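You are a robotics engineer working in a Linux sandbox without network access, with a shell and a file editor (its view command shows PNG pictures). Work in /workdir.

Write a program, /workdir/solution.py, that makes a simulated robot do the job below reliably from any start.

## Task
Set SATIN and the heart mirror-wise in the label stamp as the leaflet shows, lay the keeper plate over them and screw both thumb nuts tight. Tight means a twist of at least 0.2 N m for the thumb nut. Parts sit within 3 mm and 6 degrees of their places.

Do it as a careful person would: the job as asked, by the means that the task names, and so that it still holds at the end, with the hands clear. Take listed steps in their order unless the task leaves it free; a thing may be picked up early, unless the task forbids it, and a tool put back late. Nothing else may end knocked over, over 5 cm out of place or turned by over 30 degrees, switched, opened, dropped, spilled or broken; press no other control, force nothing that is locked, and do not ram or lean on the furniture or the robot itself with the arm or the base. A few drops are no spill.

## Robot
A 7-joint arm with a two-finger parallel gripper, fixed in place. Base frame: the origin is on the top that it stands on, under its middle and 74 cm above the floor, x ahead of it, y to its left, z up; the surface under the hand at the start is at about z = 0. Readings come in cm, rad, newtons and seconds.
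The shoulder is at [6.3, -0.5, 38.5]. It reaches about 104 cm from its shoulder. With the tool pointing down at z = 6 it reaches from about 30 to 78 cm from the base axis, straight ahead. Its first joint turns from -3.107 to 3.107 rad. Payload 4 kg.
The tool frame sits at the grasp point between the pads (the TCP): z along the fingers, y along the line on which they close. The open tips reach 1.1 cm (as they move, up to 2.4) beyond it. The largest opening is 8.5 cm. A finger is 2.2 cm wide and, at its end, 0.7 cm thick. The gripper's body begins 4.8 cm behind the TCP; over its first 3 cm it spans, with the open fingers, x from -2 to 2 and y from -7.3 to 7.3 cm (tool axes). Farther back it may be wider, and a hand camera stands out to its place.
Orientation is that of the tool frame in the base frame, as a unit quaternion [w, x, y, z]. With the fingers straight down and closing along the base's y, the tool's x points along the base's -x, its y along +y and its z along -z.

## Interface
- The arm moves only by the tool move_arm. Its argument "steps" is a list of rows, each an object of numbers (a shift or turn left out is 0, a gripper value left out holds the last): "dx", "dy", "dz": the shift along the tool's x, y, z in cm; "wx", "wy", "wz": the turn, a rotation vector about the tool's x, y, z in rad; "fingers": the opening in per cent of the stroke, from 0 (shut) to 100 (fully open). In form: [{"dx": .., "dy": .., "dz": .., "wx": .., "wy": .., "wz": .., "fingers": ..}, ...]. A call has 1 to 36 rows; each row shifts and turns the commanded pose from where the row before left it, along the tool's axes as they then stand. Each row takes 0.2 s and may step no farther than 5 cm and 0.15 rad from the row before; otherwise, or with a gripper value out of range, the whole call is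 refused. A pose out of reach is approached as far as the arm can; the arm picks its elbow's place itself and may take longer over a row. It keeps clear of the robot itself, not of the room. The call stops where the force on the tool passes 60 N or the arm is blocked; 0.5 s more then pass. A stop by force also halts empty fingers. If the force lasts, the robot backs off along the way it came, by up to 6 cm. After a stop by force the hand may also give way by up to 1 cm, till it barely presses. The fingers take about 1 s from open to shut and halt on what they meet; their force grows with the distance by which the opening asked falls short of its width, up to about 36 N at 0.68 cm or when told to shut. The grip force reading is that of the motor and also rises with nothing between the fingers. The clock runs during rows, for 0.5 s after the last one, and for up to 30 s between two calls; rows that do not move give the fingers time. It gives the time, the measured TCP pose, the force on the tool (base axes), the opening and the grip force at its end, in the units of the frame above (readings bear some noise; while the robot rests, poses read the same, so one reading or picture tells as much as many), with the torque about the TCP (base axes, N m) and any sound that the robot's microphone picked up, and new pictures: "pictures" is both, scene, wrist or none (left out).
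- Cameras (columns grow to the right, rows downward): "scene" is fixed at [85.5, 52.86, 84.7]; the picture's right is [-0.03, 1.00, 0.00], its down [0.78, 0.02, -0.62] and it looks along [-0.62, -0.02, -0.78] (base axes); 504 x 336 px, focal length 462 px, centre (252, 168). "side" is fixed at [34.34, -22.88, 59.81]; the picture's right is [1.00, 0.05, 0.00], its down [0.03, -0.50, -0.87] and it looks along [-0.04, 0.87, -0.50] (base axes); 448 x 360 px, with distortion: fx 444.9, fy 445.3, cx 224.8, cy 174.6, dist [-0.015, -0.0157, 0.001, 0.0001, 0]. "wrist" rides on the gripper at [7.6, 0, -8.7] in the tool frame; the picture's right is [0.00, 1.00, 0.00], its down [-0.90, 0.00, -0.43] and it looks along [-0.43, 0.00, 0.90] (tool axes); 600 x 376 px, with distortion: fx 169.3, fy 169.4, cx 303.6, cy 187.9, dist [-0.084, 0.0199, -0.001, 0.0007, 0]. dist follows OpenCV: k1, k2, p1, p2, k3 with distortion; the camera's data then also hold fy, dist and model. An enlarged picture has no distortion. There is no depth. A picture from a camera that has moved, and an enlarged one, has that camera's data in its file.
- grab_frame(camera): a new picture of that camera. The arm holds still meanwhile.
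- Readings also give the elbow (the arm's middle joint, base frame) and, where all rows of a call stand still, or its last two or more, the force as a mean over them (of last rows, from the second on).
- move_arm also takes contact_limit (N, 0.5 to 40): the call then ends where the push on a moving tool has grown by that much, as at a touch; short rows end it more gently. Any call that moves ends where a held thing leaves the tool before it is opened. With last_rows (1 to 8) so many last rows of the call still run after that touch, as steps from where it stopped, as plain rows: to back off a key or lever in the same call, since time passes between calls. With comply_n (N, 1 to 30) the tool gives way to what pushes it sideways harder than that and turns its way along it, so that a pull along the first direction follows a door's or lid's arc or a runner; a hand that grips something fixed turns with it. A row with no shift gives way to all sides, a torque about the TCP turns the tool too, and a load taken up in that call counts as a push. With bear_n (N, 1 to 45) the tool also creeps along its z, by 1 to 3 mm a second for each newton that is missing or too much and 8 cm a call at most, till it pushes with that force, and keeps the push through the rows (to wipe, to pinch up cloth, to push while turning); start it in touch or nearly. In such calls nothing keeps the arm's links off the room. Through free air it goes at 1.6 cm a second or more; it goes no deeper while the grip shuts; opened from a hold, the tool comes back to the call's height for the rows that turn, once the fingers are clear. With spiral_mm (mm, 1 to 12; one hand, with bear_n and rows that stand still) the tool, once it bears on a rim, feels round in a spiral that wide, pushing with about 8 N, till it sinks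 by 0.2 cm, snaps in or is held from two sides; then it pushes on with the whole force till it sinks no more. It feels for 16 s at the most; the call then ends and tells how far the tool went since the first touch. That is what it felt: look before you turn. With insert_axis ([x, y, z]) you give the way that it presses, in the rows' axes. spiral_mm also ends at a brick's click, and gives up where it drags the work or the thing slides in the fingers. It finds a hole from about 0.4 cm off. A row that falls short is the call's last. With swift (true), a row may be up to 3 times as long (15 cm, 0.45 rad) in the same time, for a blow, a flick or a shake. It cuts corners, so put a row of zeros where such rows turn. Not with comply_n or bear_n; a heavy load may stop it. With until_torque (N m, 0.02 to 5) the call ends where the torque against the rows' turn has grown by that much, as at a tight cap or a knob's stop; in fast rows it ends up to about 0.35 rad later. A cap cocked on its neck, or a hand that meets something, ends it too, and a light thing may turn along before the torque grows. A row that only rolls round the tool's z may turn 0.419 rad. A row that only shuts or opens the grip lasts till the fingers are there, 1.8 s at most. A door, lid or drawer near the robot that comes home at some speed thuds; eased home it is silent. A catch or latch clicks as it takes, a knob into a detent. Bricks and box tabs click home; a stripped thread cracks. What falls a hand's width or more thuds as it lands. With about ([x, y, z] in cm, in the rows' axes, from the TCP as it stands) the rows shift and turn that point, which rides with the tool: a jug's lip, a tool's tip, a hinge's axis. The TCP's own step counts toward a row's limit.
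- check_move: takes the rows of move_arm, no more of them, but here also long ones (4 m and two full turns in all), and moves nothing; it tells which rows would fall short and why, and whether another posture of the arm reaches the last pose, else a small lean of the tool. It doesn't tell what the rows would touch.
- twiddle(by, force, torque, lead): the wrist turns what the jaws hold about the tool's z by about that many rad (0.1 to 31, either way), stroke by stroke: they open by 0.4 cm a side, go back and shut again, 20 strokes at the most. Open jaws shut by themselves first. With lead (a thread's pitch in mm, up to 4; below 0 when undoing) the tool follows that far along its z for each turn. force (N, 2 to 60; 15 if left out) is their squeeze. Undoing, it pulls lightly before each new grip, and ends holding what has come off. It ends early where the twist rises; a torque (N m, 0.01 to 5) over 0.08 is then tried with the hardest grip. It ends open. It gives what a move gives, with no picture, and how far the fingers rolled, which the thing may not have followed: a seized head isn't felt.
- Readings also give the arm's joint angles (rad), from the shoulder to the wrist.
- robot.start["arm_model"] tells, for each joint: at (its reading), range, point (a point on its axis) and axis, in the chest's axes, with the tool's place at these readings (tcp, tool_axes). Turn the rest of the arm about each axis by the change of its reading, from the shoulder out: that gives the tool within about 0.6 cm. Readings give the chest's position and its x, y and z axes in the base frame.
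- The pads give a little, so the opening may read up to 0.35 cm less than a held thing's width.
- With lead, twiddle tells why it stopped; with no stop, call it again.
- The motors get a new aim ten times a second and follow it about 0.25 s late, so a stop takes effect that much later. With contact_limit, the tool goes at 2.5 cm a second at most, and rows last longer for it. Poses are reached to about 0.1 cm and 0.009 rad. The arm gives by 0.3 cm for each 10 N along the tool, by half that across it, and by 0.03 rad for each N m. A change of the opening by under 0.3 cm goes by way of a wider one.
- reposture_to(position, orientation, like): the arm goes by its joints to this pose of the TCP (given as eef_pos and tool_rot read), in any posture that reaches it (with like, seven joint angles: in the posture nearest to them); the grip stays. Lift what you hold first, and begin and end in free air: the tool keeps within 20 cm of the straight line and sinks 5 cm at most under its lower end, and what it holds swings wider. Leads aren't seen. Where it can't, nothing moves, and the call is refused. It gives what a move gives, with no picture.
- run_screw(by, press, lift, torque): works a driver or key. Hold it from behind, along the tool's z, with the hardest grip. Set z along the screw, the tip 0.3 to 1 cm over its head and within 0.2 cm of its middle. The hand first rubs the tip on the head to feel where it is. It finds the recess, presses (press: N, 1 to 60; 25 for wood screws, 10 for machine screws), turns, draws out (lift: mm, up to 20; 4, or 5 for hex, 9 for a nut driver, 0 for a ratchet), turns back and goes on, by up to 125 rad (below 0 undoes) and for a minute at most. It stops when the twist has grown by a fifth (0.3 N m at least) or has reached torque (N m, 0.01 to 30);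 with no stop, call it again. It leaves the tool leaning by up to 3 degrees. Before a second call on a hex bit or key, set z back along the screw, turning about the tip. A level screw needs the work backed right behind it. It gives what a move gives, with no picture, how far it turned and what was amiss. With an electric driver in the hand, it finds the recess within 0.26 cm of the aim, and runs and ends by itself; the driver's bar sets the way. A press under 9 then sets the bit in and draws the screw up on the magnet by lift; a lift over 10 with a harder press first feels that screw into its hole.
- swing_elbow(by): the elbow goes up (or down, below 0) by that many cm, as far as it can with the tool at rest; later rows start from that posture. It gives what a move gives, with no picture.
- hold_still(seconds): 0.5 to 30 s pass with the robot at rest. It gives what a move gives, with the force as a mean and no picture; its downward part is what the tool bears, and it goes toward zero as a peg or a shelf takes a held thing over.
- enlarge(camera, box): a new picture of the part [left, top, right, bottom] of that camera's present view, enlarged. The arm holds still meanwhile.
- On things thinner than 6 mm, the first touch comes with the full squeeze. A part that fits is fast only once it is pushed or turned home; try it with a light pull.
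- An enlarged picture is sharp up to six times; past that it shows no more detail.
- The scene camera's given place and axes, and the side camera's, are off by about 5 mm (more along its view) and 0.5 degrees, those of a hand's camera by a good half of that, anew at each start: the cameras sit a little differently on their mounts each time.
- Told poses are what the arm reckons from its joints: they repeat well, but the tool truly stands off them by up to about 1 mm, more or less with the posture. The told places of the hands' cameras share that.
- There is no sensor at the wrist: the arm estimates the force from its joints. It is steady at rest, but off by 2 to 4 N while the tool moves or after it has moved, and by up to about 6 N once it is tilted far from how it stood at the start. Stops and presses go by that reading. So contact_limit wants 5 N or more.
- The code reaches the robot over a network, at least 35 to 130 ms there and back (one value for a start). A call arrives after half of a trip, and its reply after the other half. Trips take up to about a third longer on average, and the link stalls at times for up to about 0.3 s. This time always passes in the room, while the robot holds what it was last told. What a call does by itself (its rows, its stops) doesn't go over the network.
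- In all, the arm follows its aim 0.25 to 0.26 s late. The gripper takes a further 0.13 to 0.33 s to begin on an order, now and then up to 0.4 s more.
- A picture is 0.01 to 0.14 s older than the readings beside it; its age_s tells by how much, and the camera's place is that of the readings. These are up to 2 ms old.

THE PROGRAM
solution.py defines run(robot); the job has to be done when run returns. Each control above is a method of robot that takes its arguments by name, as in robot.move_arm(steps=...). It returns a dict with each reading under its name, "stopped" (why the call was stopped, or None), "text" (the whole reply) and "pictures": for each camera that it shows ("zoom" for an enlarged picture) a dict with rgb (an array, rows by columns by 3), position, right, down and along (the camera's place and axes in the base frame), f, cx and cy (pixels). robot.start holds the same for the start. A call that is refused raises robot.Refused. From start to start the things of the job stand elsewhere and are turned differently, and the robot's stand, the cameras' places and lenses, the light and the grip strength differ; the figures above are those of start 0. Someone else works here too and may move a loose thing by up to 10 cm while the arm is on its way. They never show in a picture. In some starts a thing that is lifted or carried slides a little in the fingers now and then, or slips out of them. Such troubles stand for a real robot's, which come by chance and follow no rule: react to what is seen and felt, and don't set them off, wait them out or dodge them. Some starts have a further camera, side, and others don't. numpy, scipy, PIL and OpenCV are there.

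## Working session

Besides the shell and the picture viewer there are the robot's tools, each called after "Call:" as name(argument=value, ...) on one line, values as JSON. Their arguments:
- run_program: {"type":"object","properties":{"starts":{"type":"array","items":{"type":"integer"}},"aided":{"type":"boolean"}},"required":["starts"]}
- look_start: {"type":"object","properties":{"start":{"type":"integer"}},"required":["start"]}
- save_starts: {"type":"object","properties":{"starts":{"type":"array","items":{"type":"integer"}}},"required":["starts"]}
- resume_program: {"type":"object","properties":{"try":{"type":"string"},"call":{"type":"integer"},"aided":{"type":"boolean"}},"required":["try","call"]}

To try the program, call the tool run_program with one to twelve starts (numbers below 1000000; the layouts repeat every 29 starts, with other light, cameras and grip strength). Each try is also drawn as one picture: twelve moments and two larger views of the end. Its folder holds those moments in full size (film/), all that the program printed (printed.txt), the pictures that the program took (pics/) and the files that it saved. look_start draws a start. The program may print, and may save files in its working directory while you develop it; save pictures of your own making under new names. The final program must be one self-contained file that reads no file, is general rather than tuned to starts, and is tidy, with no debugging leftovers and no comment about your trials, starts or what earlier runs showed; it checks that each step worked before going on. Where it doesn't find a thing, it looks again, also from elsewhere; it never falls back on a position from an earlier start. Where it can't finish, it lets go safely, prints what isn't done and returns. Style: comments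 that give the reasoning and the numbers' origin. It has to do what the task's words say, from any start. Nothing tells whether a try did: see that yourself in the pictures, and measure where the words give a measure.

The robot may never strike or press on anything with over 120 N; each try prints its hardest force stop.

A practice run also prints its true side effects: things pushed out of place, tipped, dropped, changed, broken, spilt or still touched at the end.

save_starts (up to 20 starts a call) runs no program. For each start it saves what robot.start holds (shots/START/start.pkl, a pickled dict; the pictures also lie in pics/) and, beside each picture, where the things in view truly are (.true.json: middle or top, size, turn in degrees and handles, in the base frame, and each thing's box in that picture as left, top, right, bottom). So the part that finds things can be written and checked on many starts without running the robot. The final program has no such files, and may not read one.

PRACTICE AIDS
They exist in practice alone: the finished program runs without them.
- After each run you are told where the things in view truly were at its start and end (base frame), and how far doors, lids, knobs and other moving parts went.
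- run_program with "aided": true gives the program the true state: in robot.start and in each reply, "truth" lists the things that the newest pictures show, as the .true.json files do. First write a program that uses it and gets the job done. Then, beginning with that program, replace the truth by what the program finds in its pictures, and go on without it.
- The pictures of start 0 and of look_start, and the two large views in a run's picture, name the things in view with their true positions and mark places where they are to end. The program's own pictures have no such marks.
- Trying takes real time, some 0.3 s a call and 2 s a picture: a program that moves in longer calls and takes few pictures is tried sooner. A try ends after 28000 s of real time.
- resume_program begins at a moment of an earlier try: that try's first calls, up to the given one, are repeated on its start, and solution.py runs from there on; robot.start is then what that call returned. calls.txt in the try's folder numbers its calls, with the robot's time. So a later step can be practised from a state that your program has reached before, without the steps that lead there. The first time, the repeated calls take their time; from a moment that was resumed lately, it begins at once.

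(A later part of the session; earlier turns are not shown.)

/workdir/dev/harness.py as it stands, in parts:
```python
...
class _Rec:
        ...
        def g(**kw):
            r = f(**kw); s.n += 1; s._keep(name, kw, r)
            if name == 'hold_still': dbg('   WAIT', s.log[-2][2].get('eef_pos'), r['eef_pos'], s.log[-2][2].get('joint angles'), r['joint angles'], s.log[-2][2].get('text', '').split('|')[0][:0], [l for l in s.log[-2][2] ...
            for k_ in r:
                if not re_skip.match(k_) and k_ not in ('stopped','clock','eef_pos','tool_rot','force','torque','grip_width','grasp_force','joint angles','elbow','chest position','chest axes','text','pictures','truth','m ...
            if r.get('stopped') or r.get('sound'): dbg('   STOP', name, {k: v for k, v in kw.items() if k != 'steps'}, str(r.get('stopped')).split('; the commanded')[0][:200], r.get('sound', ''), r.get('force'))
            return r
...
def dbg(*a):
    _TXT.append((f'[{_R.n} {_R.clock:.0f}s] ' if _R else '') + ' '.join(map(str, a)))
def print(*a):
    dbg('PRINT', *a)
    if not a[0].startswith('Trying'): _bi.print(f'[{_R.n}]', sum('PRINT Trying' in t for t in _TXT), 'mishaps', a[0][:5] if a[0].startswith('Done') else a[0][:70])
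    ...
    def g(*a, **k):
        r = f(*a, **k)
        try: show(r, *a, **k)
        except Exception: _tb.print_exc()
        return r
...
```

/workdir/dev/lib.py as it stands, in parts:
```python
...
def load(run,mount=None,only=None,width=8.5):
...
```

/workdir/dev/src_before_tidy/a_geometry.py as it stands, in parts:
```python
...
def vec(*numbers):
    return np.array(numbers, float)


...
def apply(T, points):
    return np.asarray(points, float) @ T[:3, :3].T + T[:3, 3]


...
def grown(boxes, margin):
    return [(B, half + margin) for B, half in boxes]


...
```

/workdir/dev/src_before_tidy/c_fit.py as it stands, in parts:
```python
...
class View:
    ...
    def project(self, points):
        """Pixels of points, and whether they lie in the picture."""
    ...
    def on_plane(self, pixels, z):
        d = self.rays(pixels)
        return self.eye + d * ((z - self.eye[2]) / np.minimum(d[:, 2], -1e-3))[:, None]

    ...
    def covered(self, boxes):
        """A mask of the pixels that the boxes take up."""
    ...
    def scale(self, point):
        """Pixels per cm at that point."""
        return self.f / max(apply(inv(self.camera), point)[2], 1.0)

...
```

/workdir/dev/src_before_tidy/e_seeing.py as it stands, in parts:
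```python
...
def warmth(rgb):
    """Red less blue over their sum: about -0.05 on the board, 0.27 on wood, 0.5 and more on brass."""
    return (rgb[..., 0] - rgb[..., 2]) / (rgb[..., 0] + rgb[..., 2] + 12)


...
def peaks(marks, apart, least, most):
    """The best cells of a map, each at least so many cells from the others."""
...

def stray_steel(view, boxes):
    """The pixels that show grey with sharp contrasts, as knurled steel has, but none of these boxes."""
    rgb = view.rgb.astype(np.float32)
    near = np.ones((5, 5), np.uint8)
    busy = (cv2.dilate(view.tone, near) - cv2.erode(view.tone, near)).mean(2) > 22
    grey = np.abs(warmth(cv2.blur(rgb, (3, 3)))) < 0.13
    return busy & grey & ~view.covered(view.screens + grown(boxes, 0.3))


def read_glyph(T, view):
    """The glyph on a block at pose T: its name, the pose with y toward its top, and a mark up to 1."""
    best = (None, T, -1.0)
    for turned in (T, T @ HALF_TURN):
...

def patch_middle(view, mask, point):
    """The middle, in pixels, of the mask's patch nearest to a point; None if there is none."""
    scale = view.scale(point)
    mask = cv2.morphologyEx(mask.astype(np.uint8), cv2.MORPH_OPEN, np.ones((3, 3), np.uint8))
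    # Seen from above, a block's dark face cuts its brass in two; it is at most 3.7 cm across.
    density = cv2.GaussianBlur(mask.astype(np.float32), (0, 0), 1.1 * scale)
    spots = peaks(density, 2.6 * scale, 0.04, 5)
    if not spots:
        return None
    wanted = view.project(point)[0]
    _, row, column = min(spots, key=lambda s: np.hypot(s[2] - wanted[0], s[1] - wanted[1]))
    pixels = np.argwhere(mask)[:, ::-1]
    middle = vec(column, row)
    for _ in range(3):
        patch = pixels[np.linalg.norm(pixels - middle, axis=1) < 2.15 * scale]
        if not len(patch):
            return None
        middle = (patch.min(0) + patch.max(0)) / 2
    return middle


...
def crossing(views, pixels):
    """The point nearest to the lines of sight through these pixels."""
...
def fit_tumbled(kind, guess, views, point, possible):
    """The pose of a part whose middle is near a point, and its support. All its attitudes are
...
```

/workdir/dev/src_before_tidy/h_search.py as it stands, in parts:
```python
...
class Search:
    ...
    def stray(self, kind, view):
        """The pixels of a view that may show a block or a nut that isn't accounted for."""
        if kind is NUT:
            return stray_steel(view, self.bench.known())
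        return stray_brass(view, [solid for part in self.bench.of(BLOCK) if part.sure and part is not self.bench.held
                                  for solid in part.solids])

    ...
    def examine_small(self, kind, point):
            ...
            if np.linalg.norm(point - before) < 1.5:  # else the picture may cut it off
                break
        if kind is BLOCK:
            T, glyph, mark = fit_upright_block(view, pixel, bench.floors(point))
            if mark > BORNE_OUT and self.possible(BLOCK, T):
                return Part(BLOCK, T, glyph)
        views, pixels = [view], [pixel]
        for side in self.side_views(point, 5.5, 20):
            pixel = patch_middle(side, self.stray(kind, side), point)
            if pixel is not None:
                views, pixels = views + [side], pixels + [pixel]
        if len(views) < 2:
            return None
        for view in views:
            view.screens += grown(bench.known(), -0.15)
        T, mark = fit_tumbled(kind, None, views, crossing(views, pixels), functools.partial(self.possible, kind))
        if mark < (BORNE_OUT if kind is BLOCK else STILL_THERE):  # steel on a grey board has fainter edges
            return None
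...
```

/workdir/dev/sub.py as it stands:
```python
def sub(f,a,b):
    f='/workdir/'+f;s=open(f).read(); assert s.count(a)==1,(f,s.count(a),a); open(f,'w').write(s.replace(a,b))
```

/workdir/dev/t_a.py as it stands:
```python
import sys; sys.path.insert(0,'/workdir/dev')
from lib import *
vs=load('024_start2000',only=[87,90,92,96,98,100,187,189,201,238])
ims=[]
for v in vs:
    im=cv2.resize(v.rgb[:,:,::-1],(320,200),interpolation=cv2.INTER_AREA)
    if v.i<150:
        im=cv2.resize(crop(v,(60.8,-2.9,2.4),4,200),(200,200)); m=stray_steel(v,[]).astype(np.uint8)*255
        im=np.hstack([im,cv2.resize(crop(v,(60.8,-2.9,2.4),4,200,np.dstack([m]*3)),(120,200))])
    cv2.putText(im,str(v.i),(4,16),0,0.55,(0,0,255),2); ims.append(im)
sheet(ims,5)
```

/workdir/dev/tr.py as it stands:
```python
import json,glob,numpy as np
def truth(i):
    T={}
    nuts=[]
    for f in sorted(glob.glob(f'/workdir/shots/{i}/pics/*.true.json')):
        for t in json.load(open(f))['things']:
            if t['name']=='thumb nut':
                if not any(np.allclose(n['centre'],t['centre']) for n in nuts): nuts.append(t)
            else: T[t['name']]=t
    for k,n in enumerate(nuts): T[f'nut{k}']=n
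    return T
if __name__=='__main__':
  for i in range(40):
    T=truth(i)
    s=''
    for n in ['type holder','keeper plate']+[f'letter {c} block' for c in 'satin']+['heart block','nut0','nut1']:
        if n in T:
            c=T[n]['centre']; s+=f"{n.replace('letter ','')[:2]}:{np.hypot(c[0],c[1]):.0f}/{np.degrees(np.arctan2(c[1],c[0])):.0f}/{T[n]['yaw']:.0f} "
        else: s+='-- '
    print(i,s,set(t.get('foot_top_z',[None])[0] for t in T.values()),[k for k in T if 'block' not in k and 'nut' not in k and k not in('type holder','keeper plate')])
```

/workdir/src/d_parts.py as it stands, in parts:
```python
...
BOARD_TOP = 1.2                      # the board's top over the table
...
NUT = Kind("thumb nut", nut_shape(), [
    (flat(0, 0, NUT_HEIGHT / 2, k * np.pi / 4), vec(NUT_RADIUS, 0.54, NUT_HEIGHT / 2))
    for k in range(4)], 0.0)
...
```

```bash
cd /workdir; cat src/i_grips.py src/j_handling.py
```

```text
# ---------------------------------------------------------------- choosing grips

STAND_OFF = 6.5   # from this far back the camera sees a part whole, between the open fingers
NUT_GRIP = 0.75   # the fingertips' height on a nut: they stay 0.2 cm over the glyphs when it is down
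EASY_RANGE = (36.0, 60.0)   # distances from the first axis at which the hand can take any roll and lean


class Grip:
    """A way to hold a part. In the part's frame: the line on which the pads close, the way the
    fingers point, and the point midway between their tips."""

    def __init__(self, closing, approach, tips, width, cost=0.0):
        self.closing, self.width, self.cost = closing, width, cost
        self.tool = pose(np.c_[np.cross(closing, approach), closing, approach], tips - tip_reach(width) * approach)


class Plan:
    """A grip, how to take it, and the pose to which the part then goes."""

    def __init__(self, grip, askew, opening, cost):
        self.grip, self.askew, self.opening, self.cost = grip, askew, opening, cost
        self.target = None

    def tool_at(self, part):
        """A hand that comes askew turns the part into line as it closes."""
        about = pose(p=part.middle)
        return about @ turn(Z * self.askew) @ inv(about) @ part.pose @ self.grip.tool


def leaning_grips(kind, leans):
    """Grips round the middle of a part, with the hand leaning about the line of closing."""
    if kind is BLOCK:
        lines, depths = [(Y, BLOCK_DEPTH), (X, BLOCK_WIDTH)], (0.6, 0.25, -0.1, -0.45)
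        anchors = [vec(x, 0, SHOULDER / 2) for x in (0, -0.55, 0.55)]
    elif kind is NUT:
        lines = [(rot(Z * a) @ Y, 2 * NUT_RADIUS) for a in np.arange(6) * np.pi / 6]
        anchors, depths = [Z * 1.0], (0.6, 0.25, -0.1)
    elif kind is KEEPER:
        lines, anchors, depths = [(Y, 2 * KEEPER_HALF[1])], [Z * -KEEPER_THICK / 2], (0.8, 0.45, 0.12, -0.15)
    else:
        lines, depths = [(Y, 2 * BASE_HALF[1])], (0.35, 0.0)
        anchors = [vec(x, 0, -BASE_THICK / 2) for x in (0, -1.5, 1.5)]
    grips = []
    for (line, width), side, lean, anchor in itertools.product(lines, (1, -1), leans, anchors):
        approach = rot(line * lean) @ -Z
        # A grip may be set off from the middle along the pads, but not across them.
        for rank, depth in enumerate(depths if anchor @ line == 0 else ()):
            cost = 0.12 * rank ** 2 + 0.5 * abs(anchor[0])
            grips.append(Grip(side * line, approach, anchor + depth * approach, width, cost))
    return grips


def seating_options(part, seat):
    """Pairs of a grip and the seats that the part may take with it."""
    if part.kind is KEEPER:
        return [(grip, [seat, seat @ HALF_TURN]) for grip in leaning_grips(KEEPER, np.arange(-6, 7) * 0.12)]
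    if part.kind is NUT:
        turns = [turn(Z * a) for a in np.arange(12) * np.pi / 6]
        return [(Grip(T[:3, 1], -Z, Z * NUT_GRIP, 2 * NUT_RADIUS), [seat @ T for T in turns]) for T in turns]
    # The fingertips stay 0.2 cm over the rails. A finger is wider than a block, so it is set
    # off to the side where the row is still empty.
    ways = [np.eye(4), HALF_TURN] if part.glyph in SAME_UPSIDE_DOWN else [np.eye(4)]
    return [(Grip(side * Y, -Z, apply(way, (-0.55, 0, RAIL_TOP + 0.23)), BLOCK_DEPTH), [seat @ way])
            for way in ways for side in (1, -1)]


class Planner:
    """Chooses grips that the arm reaches and that keep the hand clear of everything else."""

    def __init__(self, bench):
        self.bench, self.arm = bench, bench.arm

    def picking(self, part, grip, askew, others):
        """The plan for taking this grip, or None."""
        bench, arm = self.bench, self.arm
        plan = Plan(grip, askew, None, grip.cost + 6 * askew ** 2 + (askew != 0))
        T = plan.tool_at(part)
        way = [T @ shift(z=-back) for back in (0, 0.7, 1.5, 2.5, 4, STAND_OFF)]
        if T[2, 2] > -0.4 or not all(arm.reaches(P) for P in (T, way[-1], shift(z=5) @ T)):
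            return None
        if bench.room([T], grip.width, others) < 0.1:
            return None
        for spare, cost in ((1.4 + 3 * abs(askew), 0.0), (0.7 + 2.5 * abs(askew), 0.3)):
            plan.opening = min(grip.width + spare, FULL_OPENING)
            room = bench.room(way, plan.opening, others + part.solids)
            if room > 0.1:
                plan.cost += cost + arm.strain(T) + 2 * max(0.3 - room, 0)
                return plan
        return None

    def placing(self, grip, target, others):
        """The cost of setting a part down at a pose with this grip; infinite if it can't be."""
        bench, arm = self.bench, self.arm
        T = target @ grip.tool
        way = [T, shift(z=1.5) @ T, shift(z=3) @ T, shift(z=5.5) @ T]
        if T[2, 2] > -0.4 or not (arm.reaches(T) and arm.reaches(way[-1])):
            return np.inf
        clear = all(bench.room(way, width, others) > 0.08 for width in (grip.width, min(grip.width + 1, FULL_OPENING)))
        return arm.strain(T) if clear else np.inf

    def cheapest(self, part, options, askews=(0.0,)):
        """The best plan among pairs of a grip and a function that lists its targets with their costs."""
        others = self.bench.furniture() + self.bench.solids(without=[part])
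        plans = [(self.picking(part, grip, askew, others), targets) for grip, targets in options for askew in askews]
        best, best_cost = None, np.inf
        for plan, targets in sorted((item for item in plans if item[0]), key=lambda item: item[0].cost):
            if plan.cost >= best_cost:
                break
            for extra, target in targets(plan.grip):
                if plan.cost + extra + self.arm.strain(target @ plan.grip.tool) < best_cost:
                    cost = plan.cost + extra + self.placing(plan.grip, target, others)
                    if cost < best_cost:
                        best, best_cost, plan.target = plan, cost, target
        return best

    def to_seat(self, part, seat):
        """A plan that takes the part straight to its seat in the holder, or None."""
        holder = self.bench.holder.pose
        return self.cheapest(part, [(grip, lambda _, seats=seats: [(0, holder @ seat) for seat in seats])
                                    for grip, seats in seating_options(part, seat)]) if part.upright else None

    def free_spots(self, part):
        """A few places on the board, in easy reach and with room all round, near the part first."""
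        bench = self.bench
        size = np.linalg.norm(part.kind.hull[:, :2], axis=1).max()
        grid = np.mgrid[-36:37:1.5, -29:LEAFLET_FOOT - 5 - size:1.5].reshape(2, -1).T
        spots = apply(bench.board, np.c_[grid, np.zeros(len(grid))])
        spots = spots[on_board(bench.board, spots, size + 2)]
        room = distance_to(bench.solids(without=[part]) + bench.rests, spots + Z) - size
        radius = self.arm.radius(spots)
        marks = (np.minimum(room, 6) - 0.02 * np.linalg.norm(spots - part.middle, axis=1)
                 - 0.5 * np.abs(radius - np.clip(radius, *EASY_RANGE)))
        chosen = []
        for i in np.argsort(-marks):
            if len(chosen) < 3 and room[i] > 0.8 and all(np.linalg.norm(spots[i] - spot) > 8 for spot in chosen):
                chosen.append(spots[i])
        return chosen

    def resting_targets(self, part, grip, spots):
        """Poses at which a part held by this grip can be left at the spots, with their costs.
        Up to 0.35 rad from upright a block or nut drops onto its foot (it tips at 0.53). One that
        can't be stood up in one go is laid on its side, where the next grip is easier."""
        tilts = [(0.0, 0.0)]
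        if part.kind in (BLOCK, NUT):
            tilts += [(side * tilt, cost) for side in (1, -1)
                      for tilt, cost in ((0.18, 0.5), (0.35, 1.5), (np.pi / 2, 6))]
        targets = []
        for (tilt, cost), (rank, spot) in itertools.product(tilts, enumerate(spots)):
            attitude = rot(grip.closing * tilt)
            tool = attitude @ grip.tool[:3, :3]
            if tool[2, 2] > -0.4:
                continue
            for yaw in np.arange(12) * np.pi / 6:
                R = rot(Z * yaw) @ attitude
                x, y, _ = spot - R @ part.kind.middle
                targets.append((cost + 0.3 * rank, pose(R, (x, y, BOARD_TOP - (part.kind.hull @ R[2]).min()))))
        return targets

    def to_free_spot(self, part):
        """A plan that takes the part to where it can be gripped anew, or None."""
        spots = self.free_spots(part)
        leans = np.arange(-6, 7) * 0.175 if part.upright else np.arange(-18, 18) * 0.175
        options = [(grip, lambda grip: self.resting_targets(part, grip, spots))
                   for grip in leaning_grips(part.kind, leans)]
        return self.cheapest(part, options) or self.cheapest(part, options, (-0.45, -0.22, 0.22, 0.45))

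    def place_to_leave(self, part, grip):
        """Where the part in the hand is most easily put down, or None."""
        others = self.bench.furniture() + self.bench.solids()
        targets = [(extra + self.placing(grip, target, others), target)
                   for extra, target in self.resting_targets(part, grip, self.free_spots(part))]
        cost, target = min(targets, key=lambda item: item[0], default=(np.inf, None))
        return target if cost < np.inf else None

    def workable(self, T, margin):
        """Whether a holder at this pose lies on the board with both studs where the hand, pointing
        straight down, reaches them and can turn all the way round without meeting the leaflet."""
        board = self.bench.board
        studs = apply(T, [(-STUD_X, 0, 0), (STUD_X, 0, 0)])
        radius = self.arm.radius(studs)
        return (on_board(board, apply(T, HOLDER.hull[:8]), margin - 1.2).all()
                and radius.min() > 28 + margin and radius.max() < 70 - margin
                and apply(inv(board), studs)[:, 1].max() < LEAFLET_FOOT - 4.5 - margin)

    def to_workplace(self):
        """A plan that moves the holder as little as it takes to make it workable, or None."""
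        bench, holder = self.bench, self.bench.holder
        others = bench.solids(without=[holder]) + bench.rests
        grid = np.mgrid[-9:9.1:1.0, -3.5:3.6:1.75].reshape(2, -1).T
        footprint = np.c_[grid, np.zeros(len(grid))]
        moves = sorted(itertools.product(range(-24, 25), range(-24, 25), np.arange(-4, 5) * 0.2),
                       key=lambda m: np.hypot(m[0], m[1]) + 8 * abs(m[2]))
        targets = []
        for dx, dy, spin in moves:
            T = flat(*(holder.pose[:2, 3] + (dx, dy)), BOARD_TOP + HOLDER.rest, yaw_of(holder.pose) + spin)
            if self.workable(T, 1.5) and distance_to(others, apply(T, footprint)).min() > 2.2:
                targets.append((0.05 * len(targets), T))
                if len(targets) == 12:
                    break
        grips = leaning_grips(HOLDER, np.arange(-4, 5) * 0.15)
        return self.cheapest(holder, [(grip, lambda _: targets) for grip in grips])


# ---------------------------------------------------------------- taking up and putting down

class Handler:
    """Takes parts up and puts them down, and checks each time that it worked."""

    def __init__(self, bench, planner):
        self.bench, self.arm, self.planner = bench, bench.arm, planner
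        self.grip = None         # the grip on the held part
        self.taken_from = None   # and the pose at which it lay

    def confirm(self, part):
        """A last look at a part before the hand closes in on it."""
        bench = self.bench
        view = bench.picture(part.middle, part.kind.frame)
        # One picture tells little of a tumbled part's depth and tilt, so these are held.
        spread = LEVEL if abs(part.pose[2, 2]) > 0.9995 else vec(0.06, 0.06, 0.06, 0.02, 0.02, 0.02)
        T, mark = fit_level(part.shape, part.pose, view, 1.0, bench.solids(without=[part]), spread)
        # Bright steel may mirror the board and lose its outline from one side. So if the search
        # has found the part again right where this look missed it before, the search is believed.
        found_again = part.missed_at is not None and gap(part.missed_at, part.pose) < 0.5
        if mark > STILL_THERE and gap(part.pose, T) < 0.5:
            part.pose = T
            bench.place_holder(bench.holder.pose)
        elif not found_again:
            part.sure, part.missed_at = False, part.pose
            raise Mishap(f"the {part} doesn't show where it was")

    def pick(self, part, plan):
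        bench, arm = self.bench, self.arm
        bench.go(plan.tool_at(part) @ shift(z=-STAND_OFF), plan.opening)
        self.confirm(part)
        T = plan.tool_at(part)
        arm.follow([T @ shift(z=-4)])
        touched = arm.feel_to(T) and gap(arm.tool, T) > 0.25
        if not touched:
            arm.settle(T, vec(0.1, 0.1, 0.1, 0.02, 0.02, 0.02), tries=2)
            arm.grip(0)
        # The pads give, so the opening reads up to 0.35 cm under the true width.
        if touched or not -0.4 < arm.width - plan.grip.width < 0.25:
            bench.doubt(part.middle, 8)
            arm.failed.append(T)
            arm.grip(plan.opening)
            arm.follow([T @ shift(z=-STAND_OFF)])
            raise Mishap(f"the fingers {'met something on the way to' if touched else 'missed'} the {part}")
        # The pads have centred the part between them and turned it parallel to them.
        slid = (inv(arm.tool) @ T)[:3, 3] * (1, 0, 1)
        bench.hold(part, pose(p=slid) @ inv(plan.grip.tool))
        self.grip, self.taken_from, part.missed_at = plan.grip, part.pose, None
        arm.rise(1.5 if part.kind is HOLDER else 4.5)
        bench.check_hold()

    def measure_grip(self):
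        """Sees how the part lies in the hand, where it can only slide and turn along the pads.
        Returns the picture, or None if the part doesn't show as it should."""
        bench, part = self.bench, self.bench.held
        view = self.arm.picture(part.middle, part.kind.frame)
        shape, T = part.kind.shape, view.tool @ bench.in_hand
        line = np.abs(self.grip.closing)
        firm = np.r_[0.1 + 0.05 * line, 0.012 + 0.02 * line]
        loose = np.r_[0.5 - 0.35 * line, 0.012 + 0.15 * line]
        kept = fit(shape, snap(shape, T, view, 0.25), [view], firm, prior=T)
        slid = snap(shape, T, view, 1.0, [self.grip.closing * a for a in np.arange(-5, 6) * 0.07])
        slid = fit(shape, slid, [view], loose, (0.25, 0.2, 0.15, 0.1, 0.06, 0.04, 0.03))
        # A freer fit always finds a little more support, so it has to win clearly.
        marks = support(shape, kept, [view]), support(shape, slid, [view]) - 0.07
        if max(marks) < 0.35:
            return None
        part.pose = kept if marks[0] >= marks[1] else slid
        bench.in_hand = inv(view.tool) @ part.pose
        view.screens += part.solids
        return view

    def let_go(self):
        self.bench.held = None
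        self.arm.grip(min(self.grip.width + 1, FULL_OPENING))

    def put_down(self, target):
        """Lowers the held part onto the board and leaves it there, to be looked at anew."""
        bench, arm, part = self.bench, self.arm, self.bench.held
        bench.go(shift(z=1.5 if part.kind is HOLDER else 3.5) @ target @ inv(bench.in_hand))
        if part.kind is not HOLDER:
            self.measure_grip()
        T = target @ inv(bench.in_hand)
        if arm.feel_to(shift(z=1) @ T) and arm.tool[2, 3] > T[2, 3] + 2:
            bench.doubt(target[:3, 3], 12)
            raise Mishap(f"something lies where the {part} was to go")
        arm.feel_to(shift(z=-0.25) @ T, 0.2)
        bench.check_hold()
        self.let_go()
        part.pose, part.sure = target, False
        arm.rise(5.5)

    def bring_in(self, part):
        """Sets a part upright on a free spot, or at least where the next grip can do that."""
        plan = self.planner.to_free_spot(part)
        if plan is None:
            self.bench.doubt(part.middle, 8)
            raise Mishap(f"the {part} lies where the hand can't take it")
        self.pick(part, plan)
        self.put_down(plan.target)

    def empty_hand(self):
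        """Puts the held part on a free spot or, for want of one, back where it lay."""
        target = self.planner.place_to_leave(self.bench.held, self.grip)
        self.put_down(self.taken_from if target is None else target)
```

```bash
cd /workdir; cat src/b_hand.py; sed -n 1,14p src/d_parts.py; python3 dev/t_a.py; cat runs/024_start2000/printed.txt | head -30
```

```text
# ---------------------------------------------------------------- the hand
# All in the tool frame. The sizes are the data sheet's, or were taken from pictures of the hand.

FULL_OPENING = 8.5
CAMERA_AXES = Rotation.from_matrix(np.c_[(0, 1, 0), (-0.9027, 0, -0.4303), (-0.4303, 0, 0.9027)]).as_matrix()
CAMERA_PLACE = vec(7.6, 0, -8.7)


def tip_reach(width):
    """How far the fingertips stand beyond the TCP: they swing on 5.7 cm links as they close."""
    return min(2.4, np.sqrt(5.7 ** 2 - (width / 2 - 0.51) ** 2) - 3.2)


@functools.lru_cache(maxsize=64)
def hand_spheres(width):
    """Balls that fill the hand and wrist at an opening, as rows of x, y, z and radius.
    Those of the pads are true to size; the larger ones include up to 0.5 cm to spare."""
    h, t = width / 2, tip_reach(width)
    balls = [(0, 0, -10.5, 4.6), (0, 0, -15, 4.9), (0, 0, -20, 5.1), (0, 0, -25.5, 5.3), (0, 0, -31, 6),
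             (8.1, 0, -9.9, 2.3), (-4.8, 0, -9.5, 2.8)]
    for side in (-1, 1):
        for x, back in itertools.product((-1, -0.33, 0.33, 1), (0.1, 0.7, 1.4, 2.1)):
            balls += [(x, side * (h + 0.1), t - back, 0.1), (x, side * (h + 0.6), t - back, 0.1)]
        for x in (-0.45, 0.45):
            balls += [(x, side * (h + 1), t - 1.3, 0.35), (x, side * (h + 1), t - 2.1, 0.35),
                      (x, side * (h + 1), t - 3.3, 0.9), (x, side * (h + 2.2), t - 5.2, 1.3),
                      (x, side * (0.45 * h + 4), t - 7.6, 1.7), (x, side * 2.2, -6.9, 2)]
        balls.append((6, side * 2.7, -15, 2.8))
    return np.array(balls)


def hand_screens(width):
    """Boxes round what the wrist camera sees of the hand."""
    h, t = width / 2, tip_reach(width)
    boxes = [box((0, 0, -8.3), (2.1, 7.3, 4))]
    for side in (-1, 1):
        boxes += [box((0, side * (h + 0.45), t - 1.9), (1.22, 0.55, 2.05)),
                  box((0, side * (h + 1), t - 2), (0.9, 0.5, 1.2)),
                  box((0, side * (h + 1.7), t - 4.9), (1.7, 1.8, 2.2))]
    return boxes


# ---------------------------------------------------------------- the kit
# The sizes were measured on enlarged pictures of the kit, taken from several sides.

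BOARD_TOP = 1.2                      # the board's top over the table
BOARD_HALF = (36.0, 29.0)            # x runs along the leaflet, y toward it
LEAFLET_FOOT = 8.7                   # board y of the leaflet's lower edge
LEAFLET_RISE = (19.3, 26.5)          # how far back and up it runs from there
LEAFLET_HALF = 21.0

# Holder: origin in the middle of the slot's floor, x along it, the print on the -y side.
BASE_HALF, BASE_THICK, FEET = (9.02, 3.5), 1.2, 0.4
SLOT_HALF, RAIL_HALF, RAIL_TOP = (4.92, 1.26), (5.4, 1.75), 0.81
STUD_X, STUD_RADIUS, STUD_TOP = 6.735, 0.4, 3.8

[395] 1 mishaps [(0.0, 1, True), (-0.0, 1, True)]
```

View /workdir/dev/a.png

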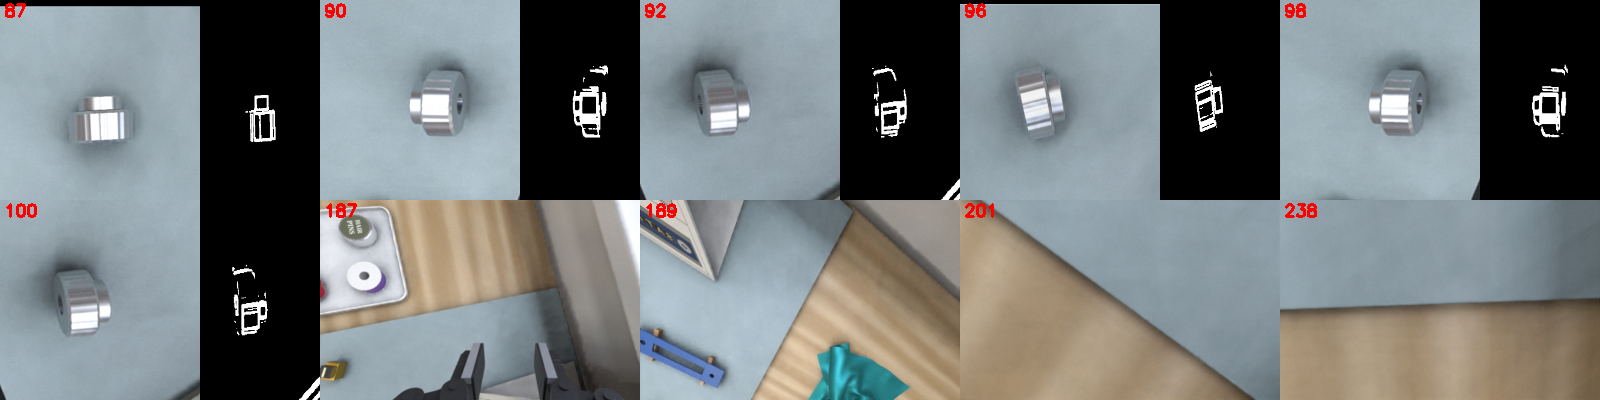

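```bash
cd /workdir; cat > dev/t_a.py <<'E'
import sys; sys.path.insert(0,'/workdir/dev')
from lib import *
vs=load('024_start2000',only=[87,90,92,96,98,100])
P=vec(60.8,-2.9,2.4)
def pm2(view,mask,point,c):
    k=int(c*view.scale(point))|1
    m=cv2.morphologyEx(mask.astype(np.uint8),cv2.MORPH_CLOSE,cv2.getStructuringElement(cv2.MORPH_ELLIPSE,(k,k)))
    return patch_middle(view,m,point)
for trio in (vs[:3],vs[3:]):
    for c in (0,0.5,0.9):
        px=[pm2(v,stray_steel(v,[]),P+(0.3,0.3,0),c) for v in trio]
        print(c,[None if p is None else np.round((p-v.project(P)[0])/v.scale(P),2) for p,v in zip(px,trio)],[round(v.scale(P),1) for v in trio])
        good=[(v,p) for v,p in zip(trio,px) if p is not None]
        if len(good)>1:
            X_=crossing(*zip(*good)); T,m=fit_tumbled(NUT,None,[g[0] for g in good],X_,lambda T:True)
            print('   ',X_,m,apply(T,NUT.middle),T[2,2])
E
python3 dev/t_a.py; grep -n "" runs/024_start2000/dbg.txt | sed -n 1,60p | cut -c1-200
```

```text
0 [array([0.05, 0.72]), array([0.67, 0.04]), array([4.83, 3.9 ])] [np.float64(44.0), np.float64(31.3), np.float64(31.7)]
    [60.677 -3.693  6.326] 0.2517514125538946 [60.013 -3.712  3.759] -0.8081508796937876
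0.5 [array([0.04, 0.72]), array([0.67, 0.04]), array([-0.7 ,  0.04])] [np.float64(44.0), np.float64(31.3), np.float64(31.7)]
    [60.157 -2.883  2.402] 0.49237561512053607 [60.113 -2.692  2.342] 0.006643356303667737
0.9 [array([0.02, 0.72]), array([0.67, 0.04]), array([4.76, 3.95])] [np.float64(44.0), np.float64(31.3), np.float64(31.7)]
    [60.66  -3.7    6.343] 0.24668775377998872 [59.786 -2.947  4.76 ] -0.35298728564543974
0 [array([-0.77,  0.07]), array([0.65, 0.05]), array([4.09, 3.86])] [np.float64(45.6), np.float64(32.3), np.float64(32.5)]
    [60.517 -3.707  6.107] 0.27469535535356127 [59.53  -2.904  5.012] -0.2823465395309671
0.5 [array([-0.77,  0.07]), array([0.65, 0.05]), array([-0.71,  0.01])] [np.float64(45.6), np.float64(32.3), np.float64(32.5)]
    [60.122 -2.821  2.407] 0.5087019952238566 [60.094 -2.769  2.396] 0.005623329113324128
0.9 [array([-0.77,  0.07]), array([0.65, 0.03]), array([-0.71, -0.01])] [np.float64(45.6), np.float64(32.3), np.float64(32.5)]
    [60.127 -2.821  2.38 ] 0.5028893570135194 [60.094 -2.767  2.393] 0.005990492880433163
1:[12 18s]    board [64.   3.   1.2] yaw -136.0 tilt 0.0 -> [64.58  3.26  1.2 ] yaw -135.0 tilt 0.0
2:[12 18s]    spot_plates [(0.81, 60.0, 14.0, 3.0), (0.46, 45.0, -5.0, 3.0), (0.44, 62.0, 17.0, 3.0)]
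3:[19 42s]    calibrate [ 0.016 -0.041 -0.123  0.006  0.     0.   ] [60.06 13.83  2.8 ] yaw -122.0 tilt 0.1
4:[19 42s]    print 0.65
5:[19 42s]    print 6.77
6:[19 42s] examine type holder [59.8 13.9  2.8] -> type holder [60.06 13.83  2.8 ] yaw 58.0 tilt 0.1 | true type holder off [ 0.06  0.03 -0.  ] yaw 58.0 tilt 0
7:[19 42s]    spot_plates [(0.75, 45.0, -6.0, 3.0), (0.5, 59.0, 14.0, 3.0), (0.45, 45.0, -6.0, 2.0), (0.39, 48.0, -3.0, 3.0), (0.39, 59.0, 14.0, 2.0), (0.36, 61.0, 44.0, 2.0)]
8:[25 60s]    any [45.61 -5.99  2.98] yaw -135.0 tilt 0.2 0.9
9:[25 60s] examine keeper plate [45.4 -6.   2.9] -> keeper plate [45.55 -6.04  2.93] yaw -135.0 tilt 0.0 | true keeper plate off [-0.05 -0.04 -0.02] yaw -135.0 tilt 0
10:[25 60s]    spot_patches [(0.09, 44.0, 21.0, 1.0), (0.09, 63.0, 5.0, 1.0), (0.09, 79.0, 31.0, 1.0), (0.09, 34.0, 6.0, 1.0), (0.09, 61.0, 33.0, 1.0), (0.09, 78.0, 39.0, 1.0)]
11:[27 66s]    upright N 0.79
12:[27 66s] examine block [44.  20.5  1.2] -> N block [44.22 20.97  1.2 ] yaw -28.6 tilt 0.0 | true letter n block off [0.01 0.07 0.02] yaw 152.0 tilt 0
13:[29 69s]    upright heart 0.92
14:[29 69s] examine block [63.2  5.2  1.2] -> heart block [63.39  4.88  1.2 ] yaw -160.1 tilt 0.0 | true heart block off [-0.01  0.08  0.02] yaw -160.0 tilt 0
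15:[31 72s]    upright I 0.83
16:[31 72s] examine block [78.9 31.3  1.2] -> I block [79.2 31.5  1.2] yaw -70.0 tilt 0.0 | true letter i block off [0.   0.1  0.02] yaw 110.0 tilt 0
17:[33 77s]    upright A 0.83
18:[33 77s] examine block [34.2  6.1  1.2] -> A block [34.99  6.47  1.2 ] yaw 127.8 tilt 0.0 | true letter a block off [0.09 0.07 0.02] yaw 128.0 tilt 0
19:[35 81s]    upright S 0.79
20:[35 81s] examine block [60.7 33.   1.2] -> S block [60.26 32.64  1.19] yaw 125.0 tilt 0.0 | true letter s block off [0.06 0.14 0.01] yaw 125.0 tilt 0
21:[37 84s]    upright T 0.88
22:[37 84s] examine block [78.2 38.9  1.2] -> T block [79.11 38.93  1.19] yaw 88.7 tilt 0.0 | true letter t block off [0.11 0.03 0.01] yaw 89.0 tilt 0
23:[37 84s]    spot_nuts [(0.94, 47.0, 17.0, 1.0), (0.93, 39.0, 13.0, 1.0), (0.43, 63.0, 5.0, 1.0), (0.42, 79.0, 31.0, 1.0), (0.4, 60.0, 33.0, 1.0), (0.38, 79.0, 39.0, 1.0), (0.37, 44.0, 21.0, 1.0), (
24:[37 84s]    spot_patches [(0.09, 47.0, 17.0, 1.0), (0.09, 63.0, 42.0, 1.0), (0.09, 47.0, 26.0, 1.0), (0.09, 65.0, 44.0, 1.0), (0.09, 67.0, 46.0, 1.0), (0.09, 50.0, 29.0, 1.0), (0.09, 39.0, 13.0, 1.
25:[39 93s]    flat nut [47.41 16.94  1.21] yaw -0.0 tilt 0.0 0.82 [0.82, 0.0]
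26:[39 93s] examine thumb nut [47.2 17.   1.2] -> thumb nut [47.41 16.94  1.21] yaw -0.0 tilt 0.0 | true thumb nut off [0.11 0.04 0.01] yaw -43.0 tilt 0
27:[41 95s]    flat nut [39.61 13.38  1.2 ] yaw -0.0 tilt 0.0 0.83 [0.83, 0.0]
28:[41 95s] examine thumb nut [39.4 13.4  1.2] -> thumb nut [39.61 13.38  1.2 ] yaw -0.0 tilt 0.0 | true thumb nut off [ 0.11 -0.02  0.  ] yaw 107.0 tilt 0
29:[41 95s] plan thumb nut (np.float64(0.4), 4.0, 0.0, 'pick', array([ 0.391, 45.814,  4.067, -0.069,  0.521,  0.132]), 'place', array([ 0.47 , 50.246,  3.673,  0.056, -1.044,  0.054]), 'tilt', 1.57)
30:[43 98s]    confirm thumb nut 0.69 | true thumb nut off [0.01 0.01 0.02] yaw -43.0 tilt 0
31:[47 105s]    picked thumb nut 2.4 36.0
32:[49 109s]    in hand thumb nut [0.75, 0.75] [ 0.009  0.024  0.167  0.007 -0.007 -0.   ]
33:[55 119s]    flat nut [52.68 23.34  2.8 ] yaw 180.0 tilt 180.0 0.31 [0.31, 0.31]
34:[59 127s]    any [53.53 24.23  2.2 ] yaw 120.3 tilt 89.3 0.59
35:[59 127s] examine thumb nut [53.3 24.2  2.6] -> thumb nut [53.53 24.23  2.2 ] yaw 29.2 tilt 89.3 | true thumb nut off [ 0.13  0.04 -0.19] yaw -60.0 tilt 90
36:[59 127s] === RECOVER 0.0
37:[59 127s] plan thumb nut (np.float64(0.71), 4.0, 0.0, 'pick', array([ 0.47 , 51.   ,  3.877,  0.027, -0.683,  0.04 ]), 'place', array([ 0.494, 52.926,  4.068, -0.612,  0.33 ,  1.076]), 'tilt', 0.18
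38:[61 136s]    confirm thumb nut 0.47 | true thumb nut off [ 0.05  0.   -0.18] yaw -60.0 tilt 90
39:[65 142s]    picked thumb nut 2.4 35.9
40:[67 148s]    in hand thumb nut [0.59, 0.87] [ 0.345  0.039 -0.026 -0.002 -0.039 -0.   ]
41:[73 157s]    flat nut [52.7  23.84  1.21] yaw 0.0 tilt 0.0 0.91 [0.91, 0.0]
42:[73 157s] examine thumb nut [52.6 23.9  1.4] -> thumb nut [52.7  23.84  1.21] yaw 0.0 tilt 0.0 | true thumb nut off [0.1  0.14 0.01] yaw 22.0 tilt 0
43:[73 157s] plan thumb nut (np.float64(0.78), 4.0, 0.0, 'pick', array([ 0.384, 37.559,  3.848, -0.097,  0.693,  0.14 ]), 'place', array([-0.053, 52.218,  3.981,  0.046, -0.87 ,  0.053]), 'tilt', 1.57
44:[75 161s]    confirm thumb nut 0.73 | true thumb nut off [0.04 0.02 0.02] yaw 107.0 tilt 0
45:[79 168s]    picked thumb nut 2.4 36.2
46:[81 171s]    in hand thumb nut [0.71, 0.7] [-0.049 -0.    -0.016 -0.004  0.008  0.   ]
47:[87 181s]    flat nut [59.75 -3.21  1.2 ] yaw 0.0 tilt 0.0 0.29 [0.29, 0.23]
48:[89 186s]    WAIT [52.56, -5.12, 10.77] [52.58, -5.1, 10.81] [0.222, 0.925, 0.586, 1.625, -0.593, 0.942, -0.855] [0.222, 0.923, 0.585, 1.627, -0.593, 0.941, -0.853]  []
49:[92 192s]    any [59.91 -3.26  4.41] yaw -162.1 tilt 144.0 0.25
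50:[92 192s] examine thumb nut [60.8 -2.7  2.6] -> None  
51:[94 199s]    spot_nuts [(0.44, 64.0, 5.0, 1.0), (0.4, 60.0, -3.0, 1.0), (0.28, 58.0, 10.0, 1.0)]
52:[94 199s]    spot_patches [(0.09, 60.0, -3.0, 1.0), (0.04, 52.0, -3.0, 1.0), (0.03, 45.0, -10.0, 1.0), (0.03, 57.0, -19.0, 1.0)]
53:[96 202s]    flat nut [59.68 -3.14  1.2 ] yaw 0.0 tilt 0.0 0.28 [0.28, 0.18]
54:[100 212s]    any [60.05 -4.21  2.96] yaw 23.1 tilt 37.0 0.26
55:[100 212s] examine thumb nut [59.8 -3.2  1.2] -> None  
56:[102 220s]    flat nut [57.06 10.47  1.2 ] yaw 0.0 tilt 0.0 0.2 [0.16, 0.1]
57:[102 220s] examine thumb nut [58.5 10.2  1.2] -> None  
58:[104 222s]    flat nut [51.29 -4.07  2.8 ] yaw -180.0 tilt 180.0 0.14 [0.25, 0.14]
59:[104 222s] examine thumb nut [52.4 -3.2  1.2] -> None  
60:[106 224s]    flat nut [ 43.9  -11.46   1.2 ] yaw 0.0 tilt 0.0 0.2 [0.2, 0.19]
```

```bash
cd /workdir; python3 - <<'E'
import glob,re
tr,fa=[],[]
for f in sorted(glob.glob('runs/*/dbg.txt')):
    if int(f.split('/')[1][:3])<12: continue
    L=open(f).read().split('\n')
    for a,b in zip(L,L[1:]):
        if ' any ' in a and 'examine thumb nut' in b:
            m=float(a.split()[-1])
            (fa if '-> None' in b else tr).append((m,f.split('/')[1],a[:70] if m>0.33 and '-> None' in b else ''))
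print('true',sorted(x[0] for x in tr))
print('false',sorted(x[0] for x in fa))
for x in fa:
    if x[0]>0.33: print(x)
E
grep -n "def support" -A22 src/c_fit.py; grep -n "def nut_kind\|NUT = \|def make_nut" -A14 src/d_parts.py | head -60
```

```text
true [0.52, 0.55, 0.58, 0.58, 0.59, 0.6, 0.61, 0.64, 0.65, 0.66, 0.66, 0.67, 0.69, 0.69, 0.69]
false [0.0, 0.0, 0.0, 0.0, 0.0, 0.19, 0.2, 0.22, 0.23, 0.23, 0.25, 0.25, 0.25, 0.25, 0.26, 0.26, 0.26, 0.26, 0.28, 0.3, 0.34, 0.34, 0.36, 0.37, 0.37, 0.38]
(0.38, '024_start2000', '[134 281s]    any [48.94 21.95  3.77] yaw 55.9 tilt 90.4 0.38')
(0.34, '024_start2000', '[198 456s]    any [ 16.79 -11.24   2.64] yaw -93.9 tilt 70.8 0.34')
(0.36, '024_start2000', '[288 719s]    any [ 17.13 -11.75   1.55] yaw 12.0 tilt 164.0 0.36')
(0.37, '024_start2000', '[304 782s]    any [100.5   41.65   2.5 ] yaw -133.8 tilt 96.7 0.37')
(0.37, '024_start2000', '[315 822s]    any [ 16.8  -11.22   2.64] yaw -92.1 tilt 69.5 0.37')
(0.34, '024_start2000', '[337 906s]    any [ 17.37 -10.48   0.76] yaw -61.9 tilt 21.8 0.34')
221:def support(shape, T, views, screens=()):
222-    """The share of the shape's visible edges that the pictures bear out, from 0 to 1."""
223-    marks = []
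224-    for view in views:
225-        _, _, u, normals = outline(shape, T, view, screens)
226-        if len(u) >= 6:
227-            offset, weight = nearest_edges(view, u, normals, 3)
228-            marks.append(np.minimum(2 * weight, 1) * np.exp(-(offset / 1.6) ** 2))
229-    marks = np.concatenate(marks) if marks else []
230-    return float(np.sum(marks) / max(len(marks), 25))
231-
232-
233-def snap(shape, T, view, reach_cm, turns=(np.zeros(3),), screens=()):
234-    """A first, rough fit: T turned by the best of turns and slid across the line of sight."""
235-    scale = view.scale(T[:3, 3])
236-    stride = max(1.0, reach_cm * scale / 14)
237-    grid = np.arange(-reach_cm * scale, reach_cm * scale + 0.1, stride)
238-    slides = np.stack(np.meshgrid(grid, grid), -1).reshape(-1, 2)
239-    tone = cv2.GaussianBlur(view.tone, (0, 0), 0.6 * stride)
240-    gx, gy = (cv2.Sobel(tone, cv2.CV_32F, *order) * stride / 8 for order in ((1, 0), (0, 1)))
241-    tensor = np.dstack([(gx * gx).sum(2), (gx * gy).sum(2), (gy * gy).sum(2)])
242-    best, best_mark = T, -1.0
243-    for rotation in turns:
112:NUT = Kind("thumb nut", nut_shape(), [
113-    (flat(0, 0, NUT_HEIGHT / 2, k * np.pi / 4), vec(NUT_RADIUS, 0.54, NUT_HEIGHT / 2))
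114-    for k in range(4)], 0.0)
115-
116-
117-class Part:
118-    """One thing on the bench, as last seen."""
119-
120-    def __init__(self, kind, T, glyph=None):
121-        self.kind, self.pose = kind, T
122-        self.shape, self.boxes = kind.shape, kind.solids  # the holder's grow as it fills
123-        self.glyph = glyph     # a block's letter, once it is read
124-        self.sure = True       # False from when it may have moved until it is seen again
125-        self.missed_at = None  # the pose at which the last look before a grip didn't show it
126-        self.seat = None       # its pose in the holder, once it is built in
```

```bash
cd /workdir; cat > dev/e1.py <<'E'
import sys; sys.path.insert(0,'/workdir/dev')
from sub import sub
sub('src/e_seeing.py','''def stray_steel(view, boxes):
    """The pixels that show grey with sharp contrasts, as knurled steel has, but none of these boxes."""
    rgb = view.rgb.astype(np.float32)
    near = np.ones((5, 5), np.uint8)
    busy = (cv2.dilate(view.tone, near) - cv2.erode(view.tone, near)).mean(2) > 22
    grey = np.abs(warmth(cv2.blur(rgb, (3, 3)))) < 0.13
    return busy & grey & ~view.covered(view.screens + grown(boxes, 0.3))
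''','''def stray_steel(view, boxes):
    """The pixels that show grey with sharp contrasts, as knurled steel has, but none of these boxes."""
    rgb = view.rgb.astype(np.float32)
    near = np.ones((5, 5), np.uint8)
    busy = (cv2.dilate(view.tone, near) - cv2.erode(view.tone, near)).mean(2) > 22
    grey = np.abs(warmth(cv2.blur(rgb, (3, 3)))) < 0.13
    steel = busy & grey & ~view.covered(view.screens + grown(boxes, 0.3))
    # From close by that leaves just the outlines of a nut's facets, so gaps of 0.5 cm are filled.
    middle = view.on_plane((view.width / 2, view.height / 2), BOARD_TOP)[0]
    fill = cv2.getStructuringElement(cv2.MORPH_ELLIPSE, (int(0.5 * view.scale(middle)) | 1,) * 2)
    return cv2.morphologyEx(steel.astype(np.uint8), cv2.MORPH_CLOSE, fill) > 0
''')
sub('src/e_seeing.py','''def patch_middle(view, mask, point):
    """The middle, in pixels, of the mask's patch nearest to a point; None if there is none."""
    scale = view.scale(point)
''','''def patch_middle(view, mask, point, reach=np.inf):
    """The middle, in pixels, of the mask's patch nearest to a point; None if none is within reach."""
    scale, wanted = view.scale(point), view.project(point)[0]
''')
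sub('src/e_seeing.py','''    spots = peaks(density, 2.6 * scale, 0.04, 5)
    if not spots:
        return None
    wanted = view.project(point)[0]
    _, row, column = min(spots, key=lambda s: np.hypot(s[2] - wanted[0], s[1] - wanted[1]))
    pixels = np.argwhere(mask)[:, ::-1]
    middle = vec(column, row)
''','''    spots = [vec(column, row) for _, row, column in peaks(density, 2.6 * scale, 0.04, 12)]
    middle = min(spots, key=lambda spot: np.linalg.norm(spot - wanted), default=None)
    if middle is None or np.linalg.norm(middle - wanted) > reach * scale:
        return None
    pixels = np.argwhere(mask)[:, ::-1]
''')
sub('src/h_search.py','''            pixel = patch_middle(side, self.stray(kind, side), point)
''','''            pixel = patch_middle(side, self.stray(kind, side), point, 3)
''')
E
python3 dev/e1.py; cat > dev/t_a.py <<'E'
import sys; sys.path.insert(0,'/workdir/dev')
from lib import *
vs=load('024_start2000',only=[87,90,92,96,98,100,55,57,59])
for trio,P in ((vs[:3],vec(53.3,24.2,2.6)),(vs[3:6],vec(60.1,-2.8,2.6)),(vs[6:],vec(60.1,-2.8,1.4))):
        px=[patch_middle(v,stray_steel(v,[]),P+(0.3,0.3,0),3) for v in trio]
        print([v.i for v in trio],[None if p is None else np.round((p-v.project(P)[0])/v.scale(P),2) for p,v in zip(px,trio)],[round(v.scale(P),1) for v in trio])
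        good=[(v,p) for v,p in zip(trio,px) if p is not None]
        if len(good)>1:
            X_=crossing(*zip(*good)); T,m=fit_tumbled(NUT,None,[g[0] for g in good],X_,lambda T:True)
            print('   ',X_,m,apply(T,NUT.middle),T[2,2])
E
python3 dev/t_a.py; grep -n "def on_plane" -A8 src/c_fit.py; grep -n "def scale" -A4 src/c_fit.py; grep -n "def picture" -A28 src/f_arm.py
```

```text
[55, 57, 59] [array([0.12, 1.7 ]), array([1.41, 0.36]), array([-1.35,  0.63])] [np.float64(44.6), np.float64(31.8), np.float64(32.1)]
    [52.042 23.406  2.747] 0.5844677147580953 [52.834 23.839  2.219] 0.0114890008789812
[87, 90, 92] [array([ 0.1 , -0.06]), array([-0.03, -0.16]), array([-0.01, -0.05])] [np.float64(43.7), np.float64(31.3), np.float64(31.8)]
    [60.157 -2.883  2.402] 0.49237561512053607 [60.113 -2.692  2.342] 0.006643356303667737
[96, 98, 100] [array([-0.06, -0.03]), array([-0.4 ,  0.48]), array([0.34, 0.55])] [np.float64(43.2), np.float64(30.5), np.float64(30.8)]
    [60.122 -2.821  2.407] 0.5087019952238566 [60.094 -2.769  2.396] 0.005623329113324128
106:    def on_plane(self, pixels, z):
107-        d = self.rays(pixels)
108-        return self.eye + d * ((z - self.eye[2]) / np.minimum(d[:, 2], -1e-3))[:, None]
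109-
110-    def sees(self, points):
111-        return self.project(points)[1] & ~hidden_by(self.screens, points, self.eye)
112-
113-    def covered(self, boxes):
114-        """A mask of the pixels that the boxes take up."""
122:    def scale(self, point):
123-        """Pixels per cm at that point."""
124-        return self.f / max(apply(inv(self.camera), point)[2], 1.0)
125-
126-    def plan(self, T, xs, ys):
174:    def picture(self, point=None, radius=None):
175-        """A wrist picture: all of it, or enlarged round a point."""
176-        box = None
177-        if point is not None:
178-            x, y, depth = apply(inv(self.tool @ self.mount), point)
179-            height, width = self.lens["rgb"].shape[:2]
180-            scale = self.lens["f"] / max(depth, 1.0)
181-            # Enlarging more than six times shows no more.
182-            half = vec(width, height) / 2 * np.clip(2 * radius * scale / height, 1 / 6, 0.98)
183-            centre = np.clip(vec(x, y) * scale + (self.lens["cx"], self.lens["cy"]), half, (width, height) - half)
184-            box = [int(v) for v in np.r_[centre - half, centre + half]]
185-        if box:
186-            picture = self.robot.enlarge(camera="wrist", box=box)["pictures"]["zoom"]
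187-        else:
188-            picture = self.robot.grab_frame(camera="wrist")["pictures"]["wrist"]
189-        # The picture's axes are told to more places than tool_rot is.
190-        tool = pose(told_camera(picture)[:3, :3] @ CAMERA_AXES.T, self.tool[:3, 3])
191-        view = View(picture, tool @ self.mount, moved_boxes(tool, hand_screens(self.width)))
192-        view.tool = tool
193-        return view
194-
195-
196-def told_camera(picture):
197-    axes = np.c_[picture["right"], picture["down"], picture["along"]]
198-    return pose(Rotation.from_matrix(axes).as_matrix(), picture["position"])
199-
200-
```

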